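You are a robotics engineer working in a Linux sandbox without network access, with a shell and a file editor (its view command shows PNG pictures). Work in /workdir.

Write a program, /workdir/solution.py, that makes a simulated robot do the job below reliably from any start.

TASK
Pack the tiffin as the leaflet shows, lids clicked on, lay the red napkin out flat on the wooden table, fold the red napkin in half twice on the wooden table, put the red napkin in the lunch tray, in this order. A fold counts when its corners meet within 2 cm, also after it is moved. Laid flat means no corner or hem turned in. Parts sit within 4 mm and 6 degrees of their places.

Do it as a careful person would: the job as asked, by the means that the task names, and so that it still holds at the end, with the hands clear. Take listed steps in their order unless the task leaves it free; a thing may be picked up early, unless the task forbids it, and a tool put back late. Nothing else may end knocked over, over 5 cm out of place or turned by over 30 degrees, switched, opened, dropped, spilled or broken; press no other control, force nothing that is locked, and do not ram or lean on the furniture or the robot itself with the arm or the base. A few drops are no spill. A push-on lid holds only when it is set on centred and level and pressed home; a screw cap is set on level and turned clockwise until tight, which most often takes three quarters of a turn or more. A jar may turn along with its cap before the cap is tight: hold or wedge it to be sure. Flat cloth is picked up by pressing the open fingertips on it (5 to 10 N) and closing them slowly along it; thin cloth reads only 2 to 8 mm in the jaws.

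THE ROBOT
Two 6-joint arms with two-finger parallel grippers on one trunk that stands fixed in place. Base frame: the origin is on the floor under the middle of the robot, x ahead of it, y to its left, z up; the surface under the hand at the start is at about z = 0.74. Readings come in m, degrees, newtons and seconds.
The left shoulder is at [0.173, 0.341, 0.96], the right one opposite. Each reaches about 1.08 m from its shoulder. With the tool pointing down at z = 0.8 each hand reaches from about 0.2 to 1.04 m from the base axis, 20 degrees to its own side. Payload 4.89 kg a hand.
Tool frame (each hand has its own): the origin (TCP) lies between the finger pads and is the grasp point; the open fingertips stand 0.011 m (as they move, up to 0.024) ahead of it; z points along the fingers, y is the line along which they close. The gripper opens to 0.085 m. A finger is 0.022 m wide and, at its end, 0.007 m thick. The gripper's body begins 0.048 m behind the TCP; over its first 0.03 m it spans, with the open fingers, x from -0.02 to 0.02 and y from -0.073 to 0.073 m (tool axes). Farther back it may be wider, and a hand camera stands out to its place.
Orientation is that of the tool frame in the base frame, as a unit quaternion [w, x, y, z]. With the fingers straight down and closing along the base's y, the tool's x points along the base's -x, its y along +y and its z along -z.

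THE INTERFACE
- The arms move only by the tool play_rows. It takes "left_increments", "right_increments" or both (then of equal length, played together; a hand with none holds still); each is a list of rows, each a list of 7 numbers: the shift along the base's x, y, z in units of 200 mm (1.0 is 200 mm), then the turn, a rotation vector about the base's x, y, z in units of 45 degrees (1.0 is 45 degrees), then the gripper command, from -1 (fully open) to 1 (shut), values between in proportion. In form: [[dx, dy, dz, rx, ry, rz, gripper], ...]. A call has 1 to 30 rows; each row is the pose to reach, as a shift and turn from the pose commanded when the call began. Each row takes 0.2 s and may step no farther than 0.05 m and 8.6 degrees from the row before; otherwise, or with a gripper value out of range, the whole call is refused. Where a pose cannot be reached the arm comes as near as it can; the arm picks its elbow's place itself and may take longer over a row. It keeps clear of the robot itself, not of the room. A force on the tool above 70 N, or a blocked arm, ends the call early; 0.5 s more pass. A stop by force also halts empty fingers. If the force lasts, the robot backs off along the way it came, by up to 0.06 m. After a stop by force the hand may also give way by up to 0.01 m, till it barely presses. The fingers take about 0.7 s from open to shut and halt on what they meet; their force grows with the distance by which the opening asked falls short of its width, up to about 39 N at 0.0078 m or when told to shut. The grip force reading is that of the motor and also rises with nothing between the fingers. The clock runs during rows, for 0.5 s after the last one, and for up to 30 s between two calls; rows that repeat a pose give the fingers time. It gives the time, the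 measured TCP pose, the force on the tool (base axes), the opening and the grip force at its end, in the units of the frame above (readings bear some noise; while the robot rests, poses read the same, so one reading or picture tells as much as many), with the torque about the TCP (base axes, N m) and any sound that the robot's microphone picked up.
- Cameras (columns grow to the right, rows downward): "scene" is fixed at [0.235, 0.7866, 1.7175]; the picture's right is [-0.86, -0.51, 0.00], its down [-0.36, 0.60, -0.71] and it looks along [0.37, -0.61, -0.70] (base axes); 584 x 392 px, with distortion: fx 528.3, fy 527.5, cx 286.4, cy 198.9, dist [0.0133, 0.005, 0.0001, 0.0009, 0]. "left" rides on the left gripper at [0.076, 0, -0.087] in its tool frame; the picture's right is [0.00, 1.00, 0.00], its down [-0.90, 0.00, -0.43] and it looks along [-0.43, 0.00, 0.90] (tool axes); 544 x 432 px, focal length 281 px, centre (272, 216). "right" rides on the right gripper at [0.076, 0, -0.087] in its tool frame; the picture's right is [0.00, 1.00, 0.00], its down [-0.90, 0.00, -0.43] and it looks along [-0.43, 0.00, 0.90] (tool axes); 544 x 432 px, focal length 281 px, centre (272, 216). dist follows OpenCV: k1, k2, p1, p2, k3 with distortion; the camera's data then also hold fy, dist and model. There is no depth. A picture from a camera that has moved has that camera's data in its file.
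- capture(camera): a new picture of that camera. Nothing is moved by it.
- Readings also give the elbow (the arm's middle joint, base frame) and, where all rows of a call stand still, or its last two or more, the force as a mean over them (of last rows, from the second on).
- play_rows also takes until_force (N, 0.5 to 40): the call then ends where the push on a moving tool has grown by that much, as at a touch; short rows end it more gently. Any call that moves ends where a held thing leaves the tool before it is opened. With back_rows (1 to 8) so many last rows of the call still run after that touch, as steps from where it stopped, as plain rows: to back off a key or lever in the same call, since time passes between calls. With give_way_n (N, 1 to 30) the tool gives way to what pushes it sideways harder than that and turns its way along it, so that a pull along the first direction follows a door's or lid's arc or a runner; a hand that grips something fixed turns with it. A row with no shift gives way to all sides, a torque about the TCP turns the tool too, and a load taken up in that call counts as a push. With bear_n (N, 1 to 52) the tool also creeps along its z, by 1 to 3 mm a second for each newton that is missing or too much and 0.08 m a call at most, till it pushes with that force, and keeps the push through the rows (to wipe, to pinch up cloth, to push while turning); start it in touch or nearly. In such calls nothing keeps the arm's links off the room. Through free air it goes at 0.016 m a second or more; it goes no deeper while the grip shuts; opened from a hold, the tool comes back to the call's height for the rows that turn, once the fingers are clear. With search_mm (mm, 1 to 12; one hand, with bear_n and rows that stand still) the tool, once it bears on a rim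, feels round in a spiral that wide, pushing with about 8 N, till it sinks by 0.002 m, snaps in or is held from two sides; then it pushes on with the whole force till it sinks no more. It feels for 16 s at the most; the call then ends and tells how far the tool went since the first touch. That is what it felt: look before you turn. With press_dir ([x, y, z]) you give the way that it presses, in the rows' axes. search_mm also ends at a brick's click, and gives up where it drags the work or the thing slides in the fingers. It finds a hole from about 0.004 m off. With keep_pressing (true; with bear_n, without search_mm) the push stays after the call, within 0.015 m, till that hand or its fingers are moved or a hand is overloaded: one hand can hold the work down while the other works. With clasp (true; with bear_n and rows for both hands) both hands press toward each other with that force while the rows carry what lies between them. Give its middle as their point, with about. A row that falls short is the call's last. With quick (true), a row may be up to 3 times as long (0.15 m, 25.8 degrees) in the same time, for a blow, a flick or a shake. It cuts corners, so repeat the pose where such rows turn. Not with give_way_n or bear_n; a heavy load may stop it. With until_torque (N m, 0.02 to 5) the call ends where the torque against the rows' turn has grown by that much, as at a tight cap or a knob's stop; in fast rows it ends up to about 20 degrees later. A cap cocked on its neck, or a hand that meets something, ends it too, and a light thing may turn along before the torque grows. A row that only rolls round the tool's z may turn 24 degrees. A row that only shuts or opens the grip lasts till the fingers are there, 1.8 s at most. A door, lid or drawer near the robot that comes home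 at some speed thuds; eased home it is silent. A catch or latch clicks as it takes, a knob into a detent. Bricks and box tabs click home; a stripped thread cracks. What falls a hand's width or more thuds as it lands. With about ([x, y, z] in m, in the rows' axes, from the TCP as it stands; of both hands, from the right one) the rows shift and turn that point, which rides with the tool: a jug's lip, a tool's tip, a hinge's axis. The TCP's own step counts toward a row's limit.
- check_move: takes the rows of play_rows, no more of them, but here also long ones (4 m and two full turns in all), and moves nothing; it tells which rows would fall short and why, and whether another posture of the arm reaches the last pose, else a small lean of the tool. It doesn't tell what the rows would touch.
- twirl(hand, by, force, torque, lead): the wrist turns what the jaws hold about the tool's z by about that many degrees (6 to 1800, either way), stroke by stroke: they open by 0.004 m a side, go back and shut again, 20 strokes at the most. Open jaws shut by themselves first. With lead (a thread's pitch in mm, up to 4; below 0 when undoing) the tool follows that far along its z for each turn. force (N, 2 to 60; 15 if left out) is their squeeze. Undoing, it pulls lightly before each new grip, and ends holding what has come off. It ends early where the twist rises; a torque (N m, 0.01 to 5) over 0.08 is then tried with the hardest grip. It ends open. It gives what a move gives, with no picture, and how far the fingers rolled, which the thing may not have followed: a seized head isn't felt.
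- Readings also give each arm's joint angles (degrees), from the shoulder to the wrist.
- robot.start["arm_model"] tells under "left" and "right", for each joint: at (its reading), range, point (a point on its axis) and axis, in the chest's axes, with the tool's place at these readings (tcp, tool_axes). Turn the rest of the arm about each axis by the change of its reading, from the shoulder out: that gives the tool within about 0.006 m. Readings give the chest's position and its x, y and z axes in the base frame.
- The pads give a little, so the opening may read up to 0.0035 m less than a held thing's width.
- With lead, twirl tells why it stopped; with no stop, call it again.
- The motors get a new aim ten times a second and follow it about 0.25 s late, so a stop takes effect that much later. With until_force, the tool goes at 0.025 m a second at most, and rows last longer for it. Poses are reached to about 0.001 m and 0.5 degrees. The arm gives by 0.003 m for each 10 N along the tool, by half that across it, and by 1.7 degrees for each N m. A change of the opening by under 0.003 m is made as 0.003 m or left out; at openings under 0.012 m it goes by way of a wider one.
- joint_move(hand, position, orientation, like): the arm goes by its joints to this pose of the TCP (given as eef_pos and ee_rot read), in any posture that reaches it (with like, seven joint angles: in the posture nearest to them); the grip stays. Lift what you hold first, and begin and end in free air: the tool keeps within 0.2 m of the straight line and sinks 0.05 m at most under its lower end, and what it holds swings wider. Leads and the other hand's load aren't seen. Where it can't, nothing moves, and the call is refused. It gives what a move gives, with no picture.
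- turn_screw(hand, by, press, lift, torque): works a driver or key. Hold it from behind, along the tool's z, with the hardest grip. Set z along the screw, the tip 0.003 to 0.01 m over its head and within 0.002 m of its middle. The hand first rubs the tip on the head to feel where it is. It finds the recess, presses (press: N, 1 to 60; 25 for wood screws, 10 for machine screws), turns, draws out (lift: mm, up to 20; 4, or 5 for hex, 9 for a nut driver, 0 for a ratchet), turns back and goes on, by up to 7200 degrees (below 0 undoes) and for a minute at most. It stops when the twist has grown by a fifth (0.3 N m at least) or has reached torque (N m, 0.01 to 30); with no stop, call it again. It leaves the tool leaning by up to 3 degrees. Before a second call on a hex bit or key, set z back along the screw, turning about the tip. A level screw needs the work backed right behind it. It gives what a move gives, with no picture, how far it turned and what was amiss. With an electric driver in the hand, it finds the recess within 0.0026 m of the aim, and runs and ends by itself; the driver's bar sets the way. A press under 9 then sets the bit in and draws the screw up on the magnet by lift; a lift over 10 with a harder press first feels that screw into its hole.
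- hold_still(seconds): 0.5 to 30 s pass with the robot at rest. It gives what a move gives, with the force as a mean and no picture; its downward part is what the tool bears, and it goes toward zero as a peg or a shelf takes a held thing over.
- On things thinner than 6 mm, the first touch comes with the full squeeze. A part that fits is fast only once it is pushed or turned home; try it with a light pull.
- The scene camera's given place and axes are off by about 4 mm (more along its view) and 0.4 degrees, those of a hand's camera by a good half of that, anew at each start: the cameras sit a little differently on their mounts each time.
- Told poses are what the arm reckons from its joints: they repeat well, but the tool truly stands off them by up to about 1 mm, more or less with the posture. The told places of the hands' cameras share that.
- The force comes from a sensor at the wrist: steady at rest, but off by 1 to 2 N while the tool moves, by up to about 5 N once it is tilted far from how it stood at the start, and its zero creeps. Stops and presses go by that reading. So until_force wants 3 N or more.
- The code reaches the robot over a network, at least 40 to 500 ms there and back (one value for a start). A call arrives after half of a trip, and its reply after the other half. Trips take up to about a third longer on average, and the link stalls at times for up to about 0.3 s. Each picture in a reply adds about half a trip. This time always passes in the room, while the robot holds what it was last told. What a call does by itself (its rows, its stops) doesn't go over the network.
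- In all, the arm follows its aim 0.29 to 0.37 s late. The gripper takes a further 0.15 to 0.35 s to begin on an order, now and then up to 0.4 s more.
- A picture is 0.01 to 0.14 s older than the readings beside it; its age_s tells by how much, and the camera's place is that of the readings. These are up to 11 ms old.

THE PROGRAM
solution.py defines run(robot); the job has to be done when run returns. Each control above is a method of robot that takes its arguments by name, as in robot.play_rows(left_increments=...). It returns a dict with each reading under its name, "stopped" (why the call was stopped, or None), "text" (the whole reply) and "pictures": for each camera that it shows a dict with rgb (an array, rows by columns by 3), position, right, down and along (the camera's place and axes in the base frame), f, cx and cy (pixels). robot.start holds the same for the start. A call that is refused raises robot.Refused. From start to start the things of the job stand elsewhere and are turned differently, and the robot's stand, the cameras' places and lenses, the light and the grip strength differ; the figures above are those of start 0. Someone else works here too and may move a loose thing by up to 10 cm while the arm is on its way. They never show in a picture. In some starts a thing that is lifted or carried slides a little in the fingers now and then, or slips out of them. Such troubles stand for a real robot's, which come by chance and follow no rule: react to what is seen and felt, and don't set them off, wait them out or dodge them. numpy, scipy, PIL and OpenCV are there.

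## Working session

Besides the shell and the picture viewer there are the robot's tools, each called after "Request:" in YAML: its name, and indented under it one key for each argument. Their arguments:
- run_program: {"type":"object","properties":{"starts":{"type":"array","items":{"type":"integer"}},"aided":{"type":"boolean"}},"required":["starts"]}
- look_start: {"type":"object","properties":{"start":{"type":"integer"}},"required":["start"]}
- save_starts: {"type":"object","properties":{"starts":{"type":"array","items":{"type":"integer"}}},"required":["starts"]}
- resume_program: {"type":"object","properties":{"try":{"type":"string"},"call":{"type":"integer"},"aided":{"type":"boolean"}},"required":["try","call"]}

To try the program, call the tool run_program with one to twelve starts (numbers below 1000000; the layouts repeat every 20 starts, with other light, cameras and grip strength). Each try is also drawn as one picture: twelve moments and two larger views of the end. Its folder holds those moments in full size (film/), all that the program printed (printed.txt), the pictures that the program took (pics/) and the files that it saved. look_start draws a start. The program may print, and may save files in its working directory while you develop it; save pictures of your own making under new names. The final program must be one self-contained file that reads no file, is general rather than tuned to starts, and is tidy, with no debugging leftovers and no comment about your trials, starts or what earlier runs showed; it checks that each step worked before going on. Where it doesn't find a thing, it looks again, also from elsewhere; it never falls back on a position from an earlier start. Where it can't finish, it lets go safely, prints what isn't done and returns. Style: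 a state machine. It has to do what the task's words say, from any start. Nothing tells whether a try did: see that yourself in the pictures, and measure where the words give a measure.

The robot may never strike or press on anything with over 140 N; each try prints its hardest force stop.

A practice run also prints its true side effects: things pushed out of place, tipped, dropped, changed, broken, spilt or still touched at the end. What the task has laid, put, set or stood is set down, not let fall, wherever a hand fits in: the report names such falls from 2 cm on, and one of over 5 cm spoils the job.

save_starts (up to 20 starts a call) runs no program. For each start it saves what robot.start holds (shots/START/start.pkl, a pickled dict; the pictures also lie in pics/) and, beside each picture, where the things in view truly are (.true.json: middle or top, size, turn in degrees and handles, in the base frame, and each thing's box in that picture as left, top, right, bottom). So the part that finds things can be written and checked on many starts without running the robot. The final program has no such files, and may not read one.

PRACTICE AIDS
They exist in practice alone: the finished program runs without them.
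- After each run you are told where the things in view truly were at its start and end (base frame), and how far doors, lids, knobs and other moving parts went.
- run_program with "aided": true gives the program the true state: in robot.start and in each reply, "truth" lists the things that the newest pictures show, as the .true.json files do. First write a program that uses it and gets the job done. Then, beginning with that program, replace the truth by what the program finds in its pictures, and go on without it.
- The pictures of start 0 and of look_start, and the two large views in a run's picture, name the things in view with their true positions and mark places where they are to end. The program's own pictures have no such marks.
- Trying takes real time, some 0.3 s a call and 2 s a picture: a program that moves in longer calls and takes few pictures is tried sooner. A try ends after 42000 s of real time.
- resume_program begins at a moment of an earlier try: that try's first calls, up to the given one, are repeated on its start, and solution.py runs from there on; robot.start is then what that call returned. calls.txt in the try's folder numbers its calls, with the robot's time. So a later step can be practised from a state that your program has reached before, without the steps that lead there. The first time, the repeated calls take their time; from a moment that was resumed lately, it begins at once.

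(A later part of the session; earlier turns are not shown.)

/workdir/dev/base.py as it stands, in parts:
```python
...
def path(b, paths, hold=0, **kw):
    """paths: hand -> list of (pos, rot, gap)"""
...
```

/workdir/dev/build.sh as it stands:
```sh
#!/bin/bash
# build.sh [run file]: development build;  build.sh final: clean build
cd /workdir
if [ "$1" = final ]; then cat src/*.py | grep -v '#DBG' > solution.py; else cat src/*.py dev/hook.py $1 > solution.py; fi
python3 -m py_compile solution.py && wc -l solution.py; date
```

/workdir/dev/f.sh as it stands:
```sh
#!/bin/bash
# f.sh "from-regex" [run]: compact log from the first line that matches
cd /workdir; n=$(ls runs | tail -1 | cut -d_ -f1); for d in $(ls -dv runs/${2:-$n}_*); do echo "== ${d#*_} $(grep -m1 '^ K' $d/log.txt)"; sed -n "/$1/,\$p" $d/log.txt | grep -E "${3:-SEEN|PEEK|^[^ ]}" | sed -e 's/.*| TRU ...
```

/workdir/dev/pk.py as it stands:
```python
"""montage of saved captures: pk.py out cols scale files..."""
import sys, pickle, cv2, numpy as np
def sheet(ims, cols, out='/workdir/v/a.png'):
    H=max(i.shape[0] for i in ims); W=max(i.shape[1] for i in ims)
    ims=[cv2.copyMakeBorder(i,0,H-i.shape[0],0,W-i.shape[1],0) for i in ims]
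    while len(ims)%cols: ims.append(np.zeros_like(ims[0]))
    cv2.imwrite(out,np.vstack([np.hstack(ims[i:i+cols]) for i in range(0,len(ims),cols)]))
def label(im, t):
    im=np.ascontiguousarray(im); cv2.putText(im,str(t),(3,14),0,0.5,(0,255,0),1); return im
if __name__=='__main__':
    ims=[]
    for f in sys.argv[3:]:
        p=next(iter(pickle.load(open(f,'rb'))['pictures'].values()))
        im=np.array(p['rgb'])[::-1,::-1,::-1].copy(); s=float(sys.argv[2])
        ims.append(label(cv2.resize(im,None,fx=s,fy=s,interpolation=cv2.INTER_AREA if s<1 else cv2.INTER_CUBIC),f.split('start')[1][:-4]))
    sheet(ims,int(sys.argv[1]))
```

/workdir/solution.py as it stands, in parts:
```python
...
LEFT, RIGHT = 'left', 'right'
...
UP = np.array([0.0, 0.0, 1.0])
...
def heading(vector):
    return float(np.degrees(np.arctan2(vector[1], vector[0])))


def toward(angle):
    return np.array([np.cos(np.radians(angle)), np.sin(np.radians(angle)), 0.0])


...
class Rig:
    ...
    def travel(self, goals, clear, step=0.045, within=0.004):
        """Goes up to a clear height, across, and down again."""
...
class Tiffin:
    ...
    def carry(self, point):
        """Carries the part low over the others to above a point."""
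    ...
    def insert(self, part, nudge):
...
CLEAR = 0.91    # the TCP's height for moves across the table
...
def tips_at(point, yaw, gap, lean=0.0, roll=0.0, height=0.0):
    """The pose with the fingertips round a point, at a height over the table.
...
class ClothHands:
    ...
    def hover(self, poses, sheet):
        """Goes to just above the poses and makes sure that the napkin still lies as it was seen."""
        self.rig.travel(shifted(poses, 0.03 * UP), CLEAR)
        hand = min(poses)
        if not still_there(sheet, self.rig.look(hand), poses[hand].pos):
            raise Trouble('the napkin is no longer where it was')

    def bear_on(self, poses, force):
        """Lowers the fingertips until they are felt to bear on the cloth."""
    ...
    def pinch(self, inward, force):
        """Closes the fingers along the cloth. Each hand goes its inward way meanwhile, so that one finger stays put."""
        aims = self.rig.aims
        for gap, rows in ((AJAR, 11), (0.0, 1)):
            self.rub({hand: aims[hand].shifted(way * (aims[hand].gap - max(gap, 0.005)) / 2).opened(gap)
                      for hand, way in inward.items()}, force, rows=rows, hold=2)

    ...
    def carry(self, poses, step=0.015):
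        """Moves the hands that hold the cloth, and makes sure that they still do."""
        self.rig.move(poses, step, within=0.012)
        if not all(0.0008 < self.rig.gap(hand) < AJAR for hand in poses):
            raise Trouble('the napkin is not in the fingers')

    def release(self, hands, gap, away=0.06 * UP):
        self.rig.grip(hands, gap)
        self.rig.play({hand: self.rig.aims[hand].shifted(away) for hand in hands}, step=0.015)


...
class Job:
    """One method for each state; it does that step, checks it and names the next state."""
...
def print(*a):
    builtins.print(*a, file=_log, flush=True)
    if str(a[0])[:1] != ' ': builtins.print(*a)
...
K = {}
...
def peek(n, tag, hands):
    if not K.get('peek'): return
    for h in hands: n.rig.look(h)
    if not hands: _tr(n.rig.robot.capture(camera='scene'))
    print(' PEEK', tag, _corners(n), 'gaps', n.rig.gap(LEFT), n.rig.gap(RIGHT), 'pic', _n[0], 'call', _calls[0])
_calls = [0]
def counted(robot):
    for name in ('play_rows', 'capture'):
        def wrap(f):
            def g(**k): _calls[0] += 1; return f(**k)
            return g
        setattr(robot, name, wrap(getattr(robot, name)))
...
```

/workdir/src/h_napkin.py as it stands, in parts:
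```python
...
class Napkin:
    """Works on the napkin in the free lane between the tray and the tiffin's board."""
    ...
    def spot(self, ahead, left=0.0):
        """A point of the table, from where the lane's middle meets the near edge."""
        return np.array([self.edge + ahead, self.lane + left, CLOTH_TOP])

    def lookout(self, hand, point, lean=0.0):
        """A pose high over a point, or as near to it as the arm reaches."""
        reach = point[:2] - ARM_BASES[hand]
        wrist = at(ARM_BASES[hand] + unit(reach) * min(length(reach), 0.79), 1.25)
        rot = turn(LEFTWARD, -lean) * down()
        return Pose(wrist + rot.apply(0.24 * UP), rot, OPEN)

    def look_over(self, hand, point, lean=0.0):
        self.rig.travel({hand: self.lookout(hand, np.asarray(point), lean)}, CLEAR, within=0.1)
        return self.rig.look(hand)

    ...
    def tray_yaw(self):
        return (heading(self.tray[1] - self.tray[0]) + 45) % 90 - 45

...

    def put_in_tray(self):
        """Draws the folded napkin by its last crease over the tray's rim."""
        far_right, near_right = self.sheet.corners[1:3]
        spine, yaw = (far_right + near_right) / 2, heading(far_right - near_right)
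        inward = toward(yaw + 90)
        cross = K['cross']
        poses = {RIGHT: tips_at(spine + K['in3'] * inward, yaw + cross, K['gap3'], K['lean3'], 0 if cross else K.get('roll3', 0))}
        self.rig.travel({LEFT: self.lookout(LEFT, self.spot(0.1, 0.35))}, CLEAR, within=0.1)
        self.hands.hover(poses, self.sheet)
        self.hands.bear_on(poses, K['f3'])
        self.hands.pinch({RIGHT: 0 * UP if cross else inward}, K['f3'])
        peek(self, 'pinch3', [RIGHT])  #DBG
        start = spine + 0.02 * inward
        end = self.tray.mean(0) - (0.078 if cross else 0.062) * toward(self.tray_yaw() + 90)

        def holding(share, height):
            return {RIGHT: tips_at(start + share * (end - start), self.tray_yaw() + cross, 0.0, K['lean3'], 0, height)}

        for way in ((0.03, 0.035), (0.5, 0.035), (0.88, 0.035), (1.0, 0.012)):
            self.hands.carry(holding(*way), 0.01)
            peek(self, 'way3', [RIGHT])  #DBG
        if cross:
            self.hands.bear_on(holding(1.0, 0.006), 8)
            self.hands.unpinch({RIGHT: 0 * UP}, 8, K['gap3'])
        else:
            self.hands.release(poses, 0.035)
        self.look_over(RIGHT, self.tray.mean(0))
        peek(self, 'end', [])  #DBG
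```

```bash
cd /workdir && cat dev/crops.py && python3 dev/crops.py 4 2 170 170 380 350 runs/050_start0/cap_0{39,40,41,44}.pkl runs/050_start2/cap_0{39,40,41,44}.pkl runs/050_start8/cap_0{39,40,41,44}.pkl
```

```text
"""crops.py cols scale x0 y0 x1 y1 caps... (crop in the upright picture)"""
import sys, pickle, cv2, numpy as np
from pk import sheet, label
x0,y0,x1,y1=map(int,sys.argv[3:7]); s=float(sys.argv[2]); ims=[]
for f in sys.argv[7:]:
    p=next(iter(pickle.load(open(f,'rb'))['pictures'].values()))
    im=np.array(p['rgb'])[y0:y1,x0:x1,::-1].copy()
    ims.append(label(cv2.resize(im,None,fx=s,fy=s,interpolation=cv2.INTER_AREA if s<1 else cv2.INTER_CUBIC),f.split('start')[1][:-4]))
sheet(ims,int(sys.argv[1]))
```

View /workdir/v/a.png

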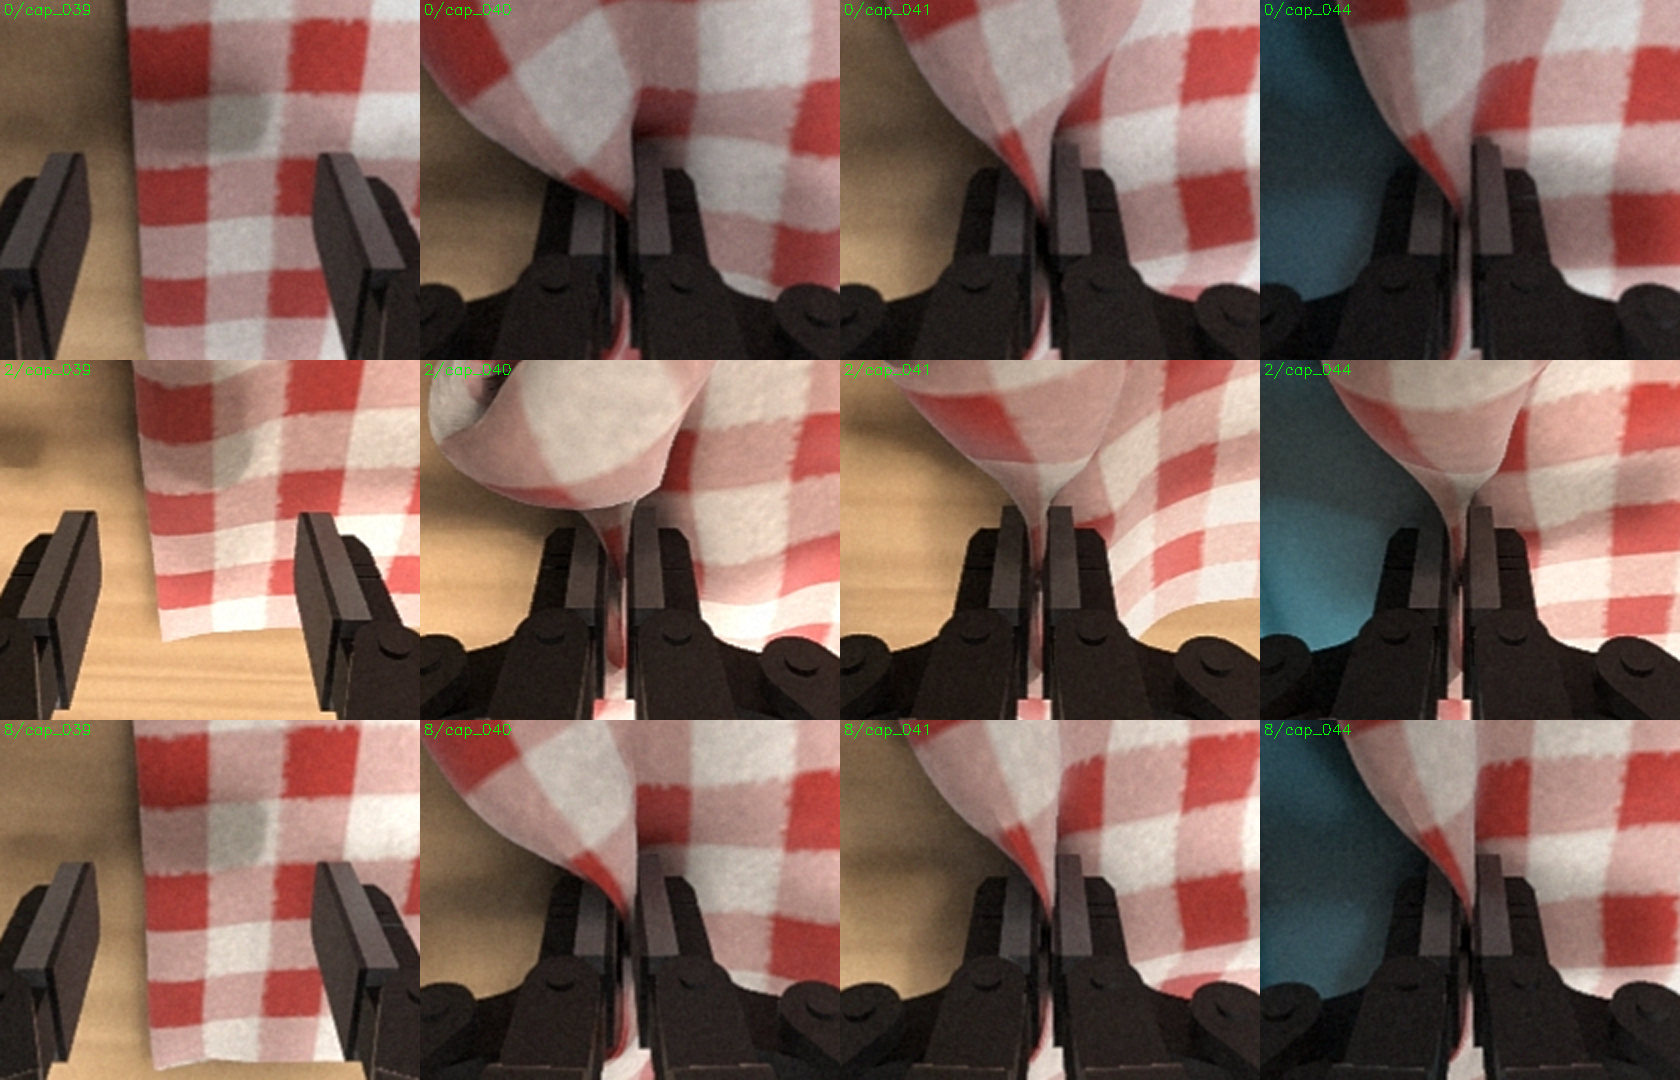

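```bash
cd /workdir && grep -A4 -E "MOUNT|  tray" runs/050_start0/log.txt | grep -v "t=" | head -20; sed -n 136,144p runs/050_start0/calls.txt | cut -c1-150; cat src/b_view.py
```

```text
 MOUNT [0.00062, -0.00221, 0.00239, -0.00053, 0.00028, 0.00011]
  pic 6 right
  pic 7 right
--
  tray [[ 526.  -205.7  758. ]
 [ 528.2 -448.5  758. ]
 [ 795.2 -446.   758. ]
 [ 792.9 -203.2  758. ]] lane -0.005961334228515625 edge 0.5000000000000003
136 243.4 s play_rows
137 246.6 s play_rows
138 246.6 s capture
139 248.0 s play_rows
140 248.1 s capture
141 250.9 s play_rows
142 253.4 s play_rows
143 254.8 s play_rows
144 254.8 s capture
# ---------------------------------------------------------------- pictures

class View:
    """A hand camera's picture. What the fingers hide, or lies outside it, reads as NaN."""

    def __init__(self, picture, tcp, rot, gap, mount, gains):
        self.picture, self.tcp, self.rot = picture, tcp, rot
        self.remount(mount)
        self.raw = np.array(picture['rgb'], np.float32)
        self.balanced = cv2.GaussianBlur(np.float32(np.minimum(self.raw * gains, 255 * gains.min())), (0, 0), 0.7)
        hidden = self._fingers(gap)
        self.raw[hidden] = self.balanced[hidden] = np.nan

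    def remount(self, mount):
        """Corrects the told camera pose by a shift and a turn in the camera's own axes."""
        axes = np.column_stack([self.picture[key] for key in ('right', 'down', 'along')])
        self.origin = np.asarray(self.picture['position']) + axes @ mount[:3]
        self.axes = axes @ Rotation.from_rotvec(mount[3:]).as_matrix()

    def _fingers(self, gap):
        inner, tip = gap / 2 - 0.002, tip_length(gap) + 0.002
        sections = [(tip, 0.013, inner, inner + 0.011), (tip - 0.036, 0.013, inner, inner + 0.019),
                    (tip - 0.056, 0.020, inner * 0.7, inner + 0.032), (-0.07, 0.020, 0.0, 0.075)]
        mask = np.zeros(self.raw.shape[:2], np.uint8)
        for side in (-1, 1):
            for pair in zip(sections, sections[1:]):
                box = [[x, side * y, z] for z, half, *span in pair for x in (-half, half) for y in span]
                outline = self.pixels(self.tcp + self.rot.apply(box))
                cv2.fillConvexPoly(mask, cv2.convexHull(outline.astype(np.int32)), 1)
        return mask > 0

    def pixels(self, points):
        local = (points - self.origin) @ self.axes
        depth = np.maximum(local[..., 2:], 1e-3)
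        return local[..., :2] / depth * self.picture['f'] + [self.picture['cx'], self.picture['cy']]

    def on_plane(self, pixels, point, normal):
        """Where the pixels' rays meet a plane."""
        flat = (pixels - [self.picture['cx'], self.picture['cy']]) / self.picture['f']
        rays = np.column_stack([flat, np.ones(len(flat))]) @ self.axes.T
        return self.origin + rays * ((point - self.origin) @ normal / (rays @ normal))[:, None]

    def colours(self, points, raw=False):
        pixels = self.pixels(points).astype(np.float32).reshape(-1, points.shape[-2], 2)
        rgb = cv2.remap(self.raw if raw else self.balanced, pixels, None, cv2.INTER_LINEAR, borderValue=(np.nan,) * 3)
        return rgb.reshape(points.shape)


class Camera:
    """What is learnt about a hand camera: how it sits on its mount, and its colour cast."""
    WOOD = np.array([1.0, 0.82, 0.62])

    def __init__(self):
        self.mount = np.zeros(6)
        self.wood_sum = self.WOOD.copy()

    def view(self, picture, tcp, rot, gap):
        colours = np.asarray(picture['rgb'], float)[::3, ::3].reshape(-1, 3)
        r, g, b = colours.T
        wood = colours[(r > 120) & (r < 245) & (g > 0.68 * r) & (g < r) & (b > 0.35 * r) & (b < 0.85 * g)]
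        if len(wood):
            self.wood_sum += len(wood) * np.median(wood / wood[:, :1], 0)
        gains = self.WOOD / self.wood_sum
        return View(picture, tcp, rot, gap, self.mount, gains / gains[1])


def plan_grid(centre, half, step):
    """A level square of points; its rows run along x and its columns along y."""
    ticks = np.arange(-half, half + step / 2, step)
    return centre + np.stack(np.meshgrid(ticks, ticks, 0.0, indexing='ij'), -1)[:, :, 0]


def grey(rgb):
    return rgb.mean(-1)


def white(rgb):
    return rgb.min(-1)


def blue(rgb):
    return rgb[..., 2]


def yellow(rgb):
    return np.minimum(rgb[..., 0], rgb[..., 1]) - rgb[..., 2]


def lemon(rgb):
    """Above zero for yellows, below for wood and browns."""
    return 2.5 * rgb[..., 1] - 1.5 * rgb[..., 0] - rgb[..., 2]


def orange(rgb):
    return rgb[..., 0] - rgb[..., 1]


def cyan(rgb):
    return np.minimum(rgb[..., 1], rgb[..., 2]) - rgb[..., 0]


def navy(rgb):
    return rgb[..., 2] - np.maximum(rgb[..., 0], rgb[..., 1]) - np.abs(rgb[..., 0] - rgb[..., 1])


def patch_corners(grid, mask):
    """The corners of the rectangle round the largest patch of a plan mask; None if there is none."""
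    mask = ndimage.binary_opening(mask, np.ones((2, 2)))
    labels, count = ndimage.label(ndimage.binary_dilation(mask))
    if not count:
        return None
    largest = mask & (labels == np.bincount(labels[mask]).argmax())
    return cv2.boxPoints(cv2.minAreaRect(grid[largest][:, :2].astype(np.float32))).astype(float)


def depth_inside(corners, point):
    """How far a point lies inside an outline; below zero outside it."""
    return cv2.pointPolygonTest(np.float32(corners)[:, :2].copy(), (float(point[0]), float(point[1])), True)
```

```bash
cd /workdir && cat > dev/res.py <<'E'
"""res(list of (try, call, K), steps): builds a solution.py for resume_program"""
import re, subprocess, numpy as np
def res(items, steps, base={}):
    table = []
    for name, call, k in items:
        log = open(f'runs/{name}/log.txt').read()
        mount = eval(re.search(r' MOUNT (.*)', log)[1])
        m = list(re.finditer(r'  tray (\[\[.*?\]\]) lane (\S+) edge (\S+)', log, re.S))[-1]
        tray = (np.array(re.findall(r'-?[\d.]+', m[1]), float).reshape(4, 3) / 1000).round(4).tolist()
        t = float(open(f'runs/{name}/calls.txt').read().split('\n')[call - 1].split()[1])
        table.append((int(name.split('start')[1]), t, mount, tray, float(m[2]), float(m[3]), k, call))
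    open('dev/_r.py', 'w').write(f'''
def run(robot):
    counted(robot); K['peek'] = 1; K.update({base!r})
    _, _, mount, tray, lane, edge, k, call = min({table!r}, key=lambda r: abs(r[1] - robot.start['time_s']))
    K.update(k); print(' K', k); _calls[0] = call
    job = Job(robot); job.rig.cameras[LEFT].mount = np.array(mount)
    n = Napkin(job.rig, job.tiffin); n.tray, n.lane, n.edge = np.array(tray), lane, edge
    print(' MOUNT', mount); print('  tray', n.tray * 1000, 'lane', lane, 'edge', edge)
    try:
        for step in K.get('steps', {steps!r}).split(): getattr(n, step)()
    except Trouble as e: print(step, e)
''')
    ts = sorted(r[1] for r in table); assert len(ts) < 2 or np.diff(ts).min() > 0.15, ts
    subprocess.run(['dev/build.sh', 'dev/_r.py'])
E
python3 - <<'E'
import re
p='src/h_napkin.py'; s=open(p).read()
a=s.index("    def put_in_tray")
s=s[:a]+'''    def put_in_tray(self):
        """Draws the folded napkin by its last crease over the tray's rim."""
        far_right, near_right = self.sheet.corners[1:3]
        spine, yaw = (far_right + near_right) / 2, heading(far_right - near_right)
        inward = toward(yaw + 90)
        spine = spine + K.get('along', 0) * toward(yaw)
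        poses = {RIGHT: tips_at(spine + K['in3'] * inward, yaw, K['gap3'], K['lean3'], K.get('roll3', 0))}
        self.rig.travel({LEFT: self.lookout(LEFT, self.spot(0.1, 0.35))}, CLEAR, within=0.1)
        self.hands.hover(poses, self.sheet)
        self.hands.bear_on(poses, K['f3'])
        self.hands.pinch({RIGHT: inward}, K['f3'])
        peek(self, 'pinch3', [RIGHT])  #DBG
        start = spine + 0.02 * inward
        end = self.tray.mean(0) - 0.07 * toward(self.tray_yaw() + 90) + K.get('along', 0) * toward(yaw)

        def holding(share, height, roll):
            return {RIGHT: tips_at(start + share * (end - start), self.tray_yaw(), 0.0, K['lean3'], -roll, height)}

        for way in K['ways']:
            self.hands.carry(holding(*way), 0.01)
            peek(self, 'way3', [])  #DBG
        self.hands.release(poses, 0.025, -K['back'] * inward + 0.02 * UP)
        self.look_over(RIGHT, self.tray.mean(0))
        peek(self, 'end', [RIGHT])  #DBG


'''
open(p,'w').write(s)
import sys; sys.path.insert(0,'dev')
from res import res
res([('050_start0',140,dict(ways=[(0.08,0.03,35),(0.5,0.03,35),(0.88,0.03,35),(1,0.018,25)])),
     ('050_start8',140,dict(ways=[(-0.2,0.1,15),(-0.2,0.17,15),(0.35,0.19,20),(0.5,0.14,25),(1,0.018,25)])),
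     ('050_start9',142,dict(in3=0.004,gap3=0.03,f3=8,ways=[(0.08,0.03,20),(0.5,0.03,20),(0.88,0.03,20),(1,0.018,20)])),
     ('050_start2',140,dict(ways=[(0.03,0.035,-25),(0.5,0.035,-25),(0.88,0.035,-25),(1,0.018,-25)]))],
    'look put_in_tray', dict(in3=0.018,gap3=0.05,lean3=0,f3=15,back=0.015))
E
```

```text
1495 solution.py
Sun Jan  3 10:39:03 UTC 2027
```

Request:
resume_program:
  try: "050_start0"
  call: 140
  aided: true

```text
start 0: the program ran to its end; ended at 282 s after 27 calls; force stops 0; side effects: none; picture: runs/051_start0/film.png
truly, at the start (base frame, m): bottom tiffin tin middle [0.676, 0.269, 0.771], turned -90.0 degrees; mini mayo tub middle [0.575, 0.343, 0.762], turned 104.0 degrees; cooling ring middle [0.681, 0.401, 0.758], turned -90.0 degrees; cutlet tin middle [0.814, 0.269, 0.773], turned -90.0 degrees; white tub lid middle [0.556, 0.26, 0.755], turned -48.0 degrees; tiffin lid middle [0.814, 0.399, 0.765], turned -90.0 degrees; red napkin middle [0.734, 0.007, 0.754], its own corners [[0.901, 0.091, 0.741], [0.894, -0.089, 0.744], [0.569, -0.078, 0.741], [0.573, 0.087, 0.742]], 40% lying open; wooden table top [0.892, 0.005, 0.74], turned -90.0 degrees; lunch tray top [0.665, -0.324, 0.744], turned -89.0 degrees; lunch tray middle [0.665, -0.324, 0.749], turned -89.0 degrees
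truly, at the end (base frame, m): bottom tiffin tin middle [0.676, 0.269, 0.771], turned -90.0 degrees; mini mayo tub middle [0.575, 0.343, 0.762], turned 104.0 degrees; cooling ring middle [0.681, 0.401, 0.758], turned -90.0 degrees; cutlet tin middle [0.814, 0.269, 0.773], turned -90.0 degrees; white tub lid middle [0.556, 0.26, 0.755], turned -48.0 degrees; tiffin lid middle [0.814, 0.399, 0.765], turned -90.0 degrees; red napkin middle [0.662, -0.336, 0.749], its own corners [[0.744, -0.238, 0.745], [0.743, -0.24, 0.746], [0.747, -0.261, 0.746], [0.751, -0.274, 0.754]], 25% lying open; wooden table top [0.892, 0.005, 0.74], turned -90.0 degrees; lunch tray top [0.665, -0.324, 0.744], turned -89.0 degrees; lunch tray middle [0.665, -0.324, 0.749], turned -89.0 degrees; tiffin board middle [0.706, 0.333, 0.744], turned -90.0 degrees
```

Request:
resume_program:
  try: "050_start8"
  call: 140
  aided: true

```text
start 8: the program ran to its end; ended at 313 s after 29 calls; force stops 0; side effects: none; picture: runs/052_start8/film.png
truly, at the start (base frame, m): bottom tiffin tin middle [0.626, 0.169, 0.771], turned -90.0 degrees; mini mayo tub middle [0.48, 0.306, 0.759], turned 49.0 degrees; cooling ring middle [0.631, 0.301, 0.758], turned -90.0 degrees; cutlet tin middle [0.764, 0.169, 0.773], turned -90.0 degrees; white tub lid middle [0.511, 0.09, 0.751], turned 173.0 degrees; tiffin lid middle [0.764, 0.299, 0.765], turned -90.0 degrees; red napkin middle [0.684, -0.093, 0.754], its own corners [[0.851, -0.009, 0.741], [0.844, -0.188, 0.744], [0.519, -0.178, 0.741], [0.523, -0.013, 0.742]], 40% lying open; wooden table top [0.843, -0.095, 0.74], turned -90.0 degrees; lunch tray top [0.641, -0.423, 0.744], turned -90.0 degrees; lunch tray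 middle [0.641, -0.423, 0.749], turned -90.0 degrees; tiffin board middle [0.656, 0.233, 0.744], turned -90.0 degrees
truly, at the end (base frame, m): bottom tiffin tin middle [0.626, 0.169, 0.771], turned -90.0 degrees; mini mayo tub middle [0.48, 0.306, 0.759], turned 49.0 degrees; cooling ring middle [0.631, 0.301, 0.758], turned -90.0 degrees; cutlet tin middle [0.764, 0.169, 0.773], turned -90.0 degrees; white tub lid middle [0.511, 0.09, 0.751], turned 173.0 degrees; tiffin lid middle [0.764, 0.299, 0.765], turned -90.0 degrees; red napkin middle [0.64, -0.432, 0.755], its own corners [[0.658, -0.339, 0.754], [0.696, -0.333, 0.75], [0.72, -0.357, 0.745], [0.713, -0.363, 0.749]], 22% lying open; wooden table top [0.843, -0.095, 0.74], turned -90.0 degrees; lunch tray top [0.641, -0.423, 0.744], turned -90.0 degrees; lunch tray middle [0.641, -0.423, 0.749], turned -90.0 degrees; tiffin board middle [0.656, 0.233, 0.744], turned -90.0 degrees
```

Request:
resume_program:
  try: "050_start9"
  call: 142
  aided: true

```text
start 9: the program ran to its end; ended at 274 s after 27 calls; force stops 0; side effects: none; picture: runs/053_start9/film.png
truly, at the start (base frame, m): bottom tiffin tin middle [0.526, 0.319, 0.771], turned -90.0 degrees; mini mayo tub middle [0.425, 0.401, 0.762], turned -75.0 degrees; cooling ring middle [0.531, 0.451, 0.758], turned -90.0 degrees; cutlet tin middle [0.664, 0.319, 0.773], turned -90.0 degrees; white tub lid middle [0.389, 0.257, 0.751], turned -57.0 degrees; tiffin lid middle [0.664, 0.449, 0.765], turned -90.0 degrees; red napkin middle [0.584, 0.057, 0.754], its own corners [[0.751, 0.141, 0.741], [0.744, -0.039, 0.744], [0.419, -0.028, 0.741], [0.423, 0.137, 0.742]], 40% lying open; wooden table top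 [0.742, 0.055, 0.74], turned -90.0 degrees; lunch tray top [0.541, -0.273, 0.744], turned -90.0 degrees; tiffin board middle [0.556, 0.383, 0.744], turned -90.0 degrees; lunch tray middle [0.541, -0.273, 0.749], turned -90.0 degrees; tiffin leaflet middle [0.931, 0.175, 0.873], turned -90.0 degrees
truly, at the end (base frame, m): bottom tiffin tin middle [0.526, 0.319, 0.771], turned -90.0 degrees; mini mayo tub middle [0.425, 0.401, 0.762], turned -75.0 degrees; cooling ring middle [0.531, 0.451, 0.758], turned -90.0 degrees; cutlet tin middle [0.664, 0.319, 0.773], turned -90.0 degrees; white tub lid middle [0.389, 0.257, 0.751], turned -57.0 degrees; tiffin lid middle [0.664, 0.449, 0.765], turned -90.0 degrees; red napkin middle [0.543, -0.265, 0.746], its own corners [[0.628, -0.18, 0.745], [0.627, -0.18, 0.746], [0.628, -0.18, 0.747], [0.628, -0.183, 0.754]], 25% lying open; wooden table top [0.742, 0.055, 0.74], turned -90.0 degrees; lunch tray top [0.541, -0.273, 0.744], turned -90.0 degrees; lunch tray middle [0.541, -0.273, 0.749], turned -90.0 degrees; tiffin board middle [0.556, 0.383, 0.744], turned -90.0 degrees
```

Request:
resume_program:
  try: "050_start2"
  call: 140
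  aided: true

```text
start 2: the program ran to its end; ended at 283 s after 27 calls; force stops 0; side effects: none; picture: runs/054_start2/film.png
truly, at the start (base frame, m): bottom tiffin tin middle [0.626, 0.169, 0.771], turned -90.0 degrees; mini mayo tub middle [0.539, 0.349, 0.762], turned -172.0 degrees; cooling ring middle [0.631, 0.301, 0.758], turned -90.0 degrees; cutlet tin middle [0.764, 0.169, 0.773], turned -90.0 degrees; white tub lid middle [0.492, 0.264, 0.755], turned -20.0 degrees; tiffin lid middle [0.764, 0.299, 0.765], turned -90.0 degrees; red napkin middle [0.684, -0.093, 0.754], its own corners [[0.851, -0.009, 0.741], [0.844, -0.188, 0.744], [0.519, -0.178, 0.741], [0.523, -0.013, 0.742]], 40% lying open; lunch tray top [0.641, -0.423, 0.744], turned -90.0 degrees; tiffin board middle [0.656, 0.233, 0.744], turned -90.0 degrees; lunch tray middle [0.641, -0.423, 0.749], turned -90.0 degrees
truly, at the end (base frame, m): bottom tiffin tin middle [0.626, 0.169, 0.771], turned -90.0 degrees; mini mayo tub middle [0.539, 0.349, 0.762], turned -172.0 degrees; cooling ring middle [0.631, 0.301, 0.758], turned -90.0 degrees; cutlet tin middle [0.764, 0.169, 0.773], turned -90.0 degrees; white tub lid middle [0.492, 0.264, 0.755], turned -20.0 degrees; tiffin lid middle [0.764, 0.299, 0.765], turned -90.0 degrees; red napkin middle [0.636, -0.438, 0.748], its own corners [[0.719, -0.344, 0.745], [0.717, -0.344, 0.746], [0.711, -0.349, 0.747], [0.715, -0.363, 0.755]], 25% lying open; wooden table top [0.843, -0.095, 0.74], turned -90.0 degrees; lunch tray top [0.641, -0.423, 0.744], turned -90.0 degrees; lunch tray middle [0.641, -0.423, 0.749], turned -90.0 degrees; tiffin board middle [0.656, 0.233, 0.744], turned -90.0 degrees
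```

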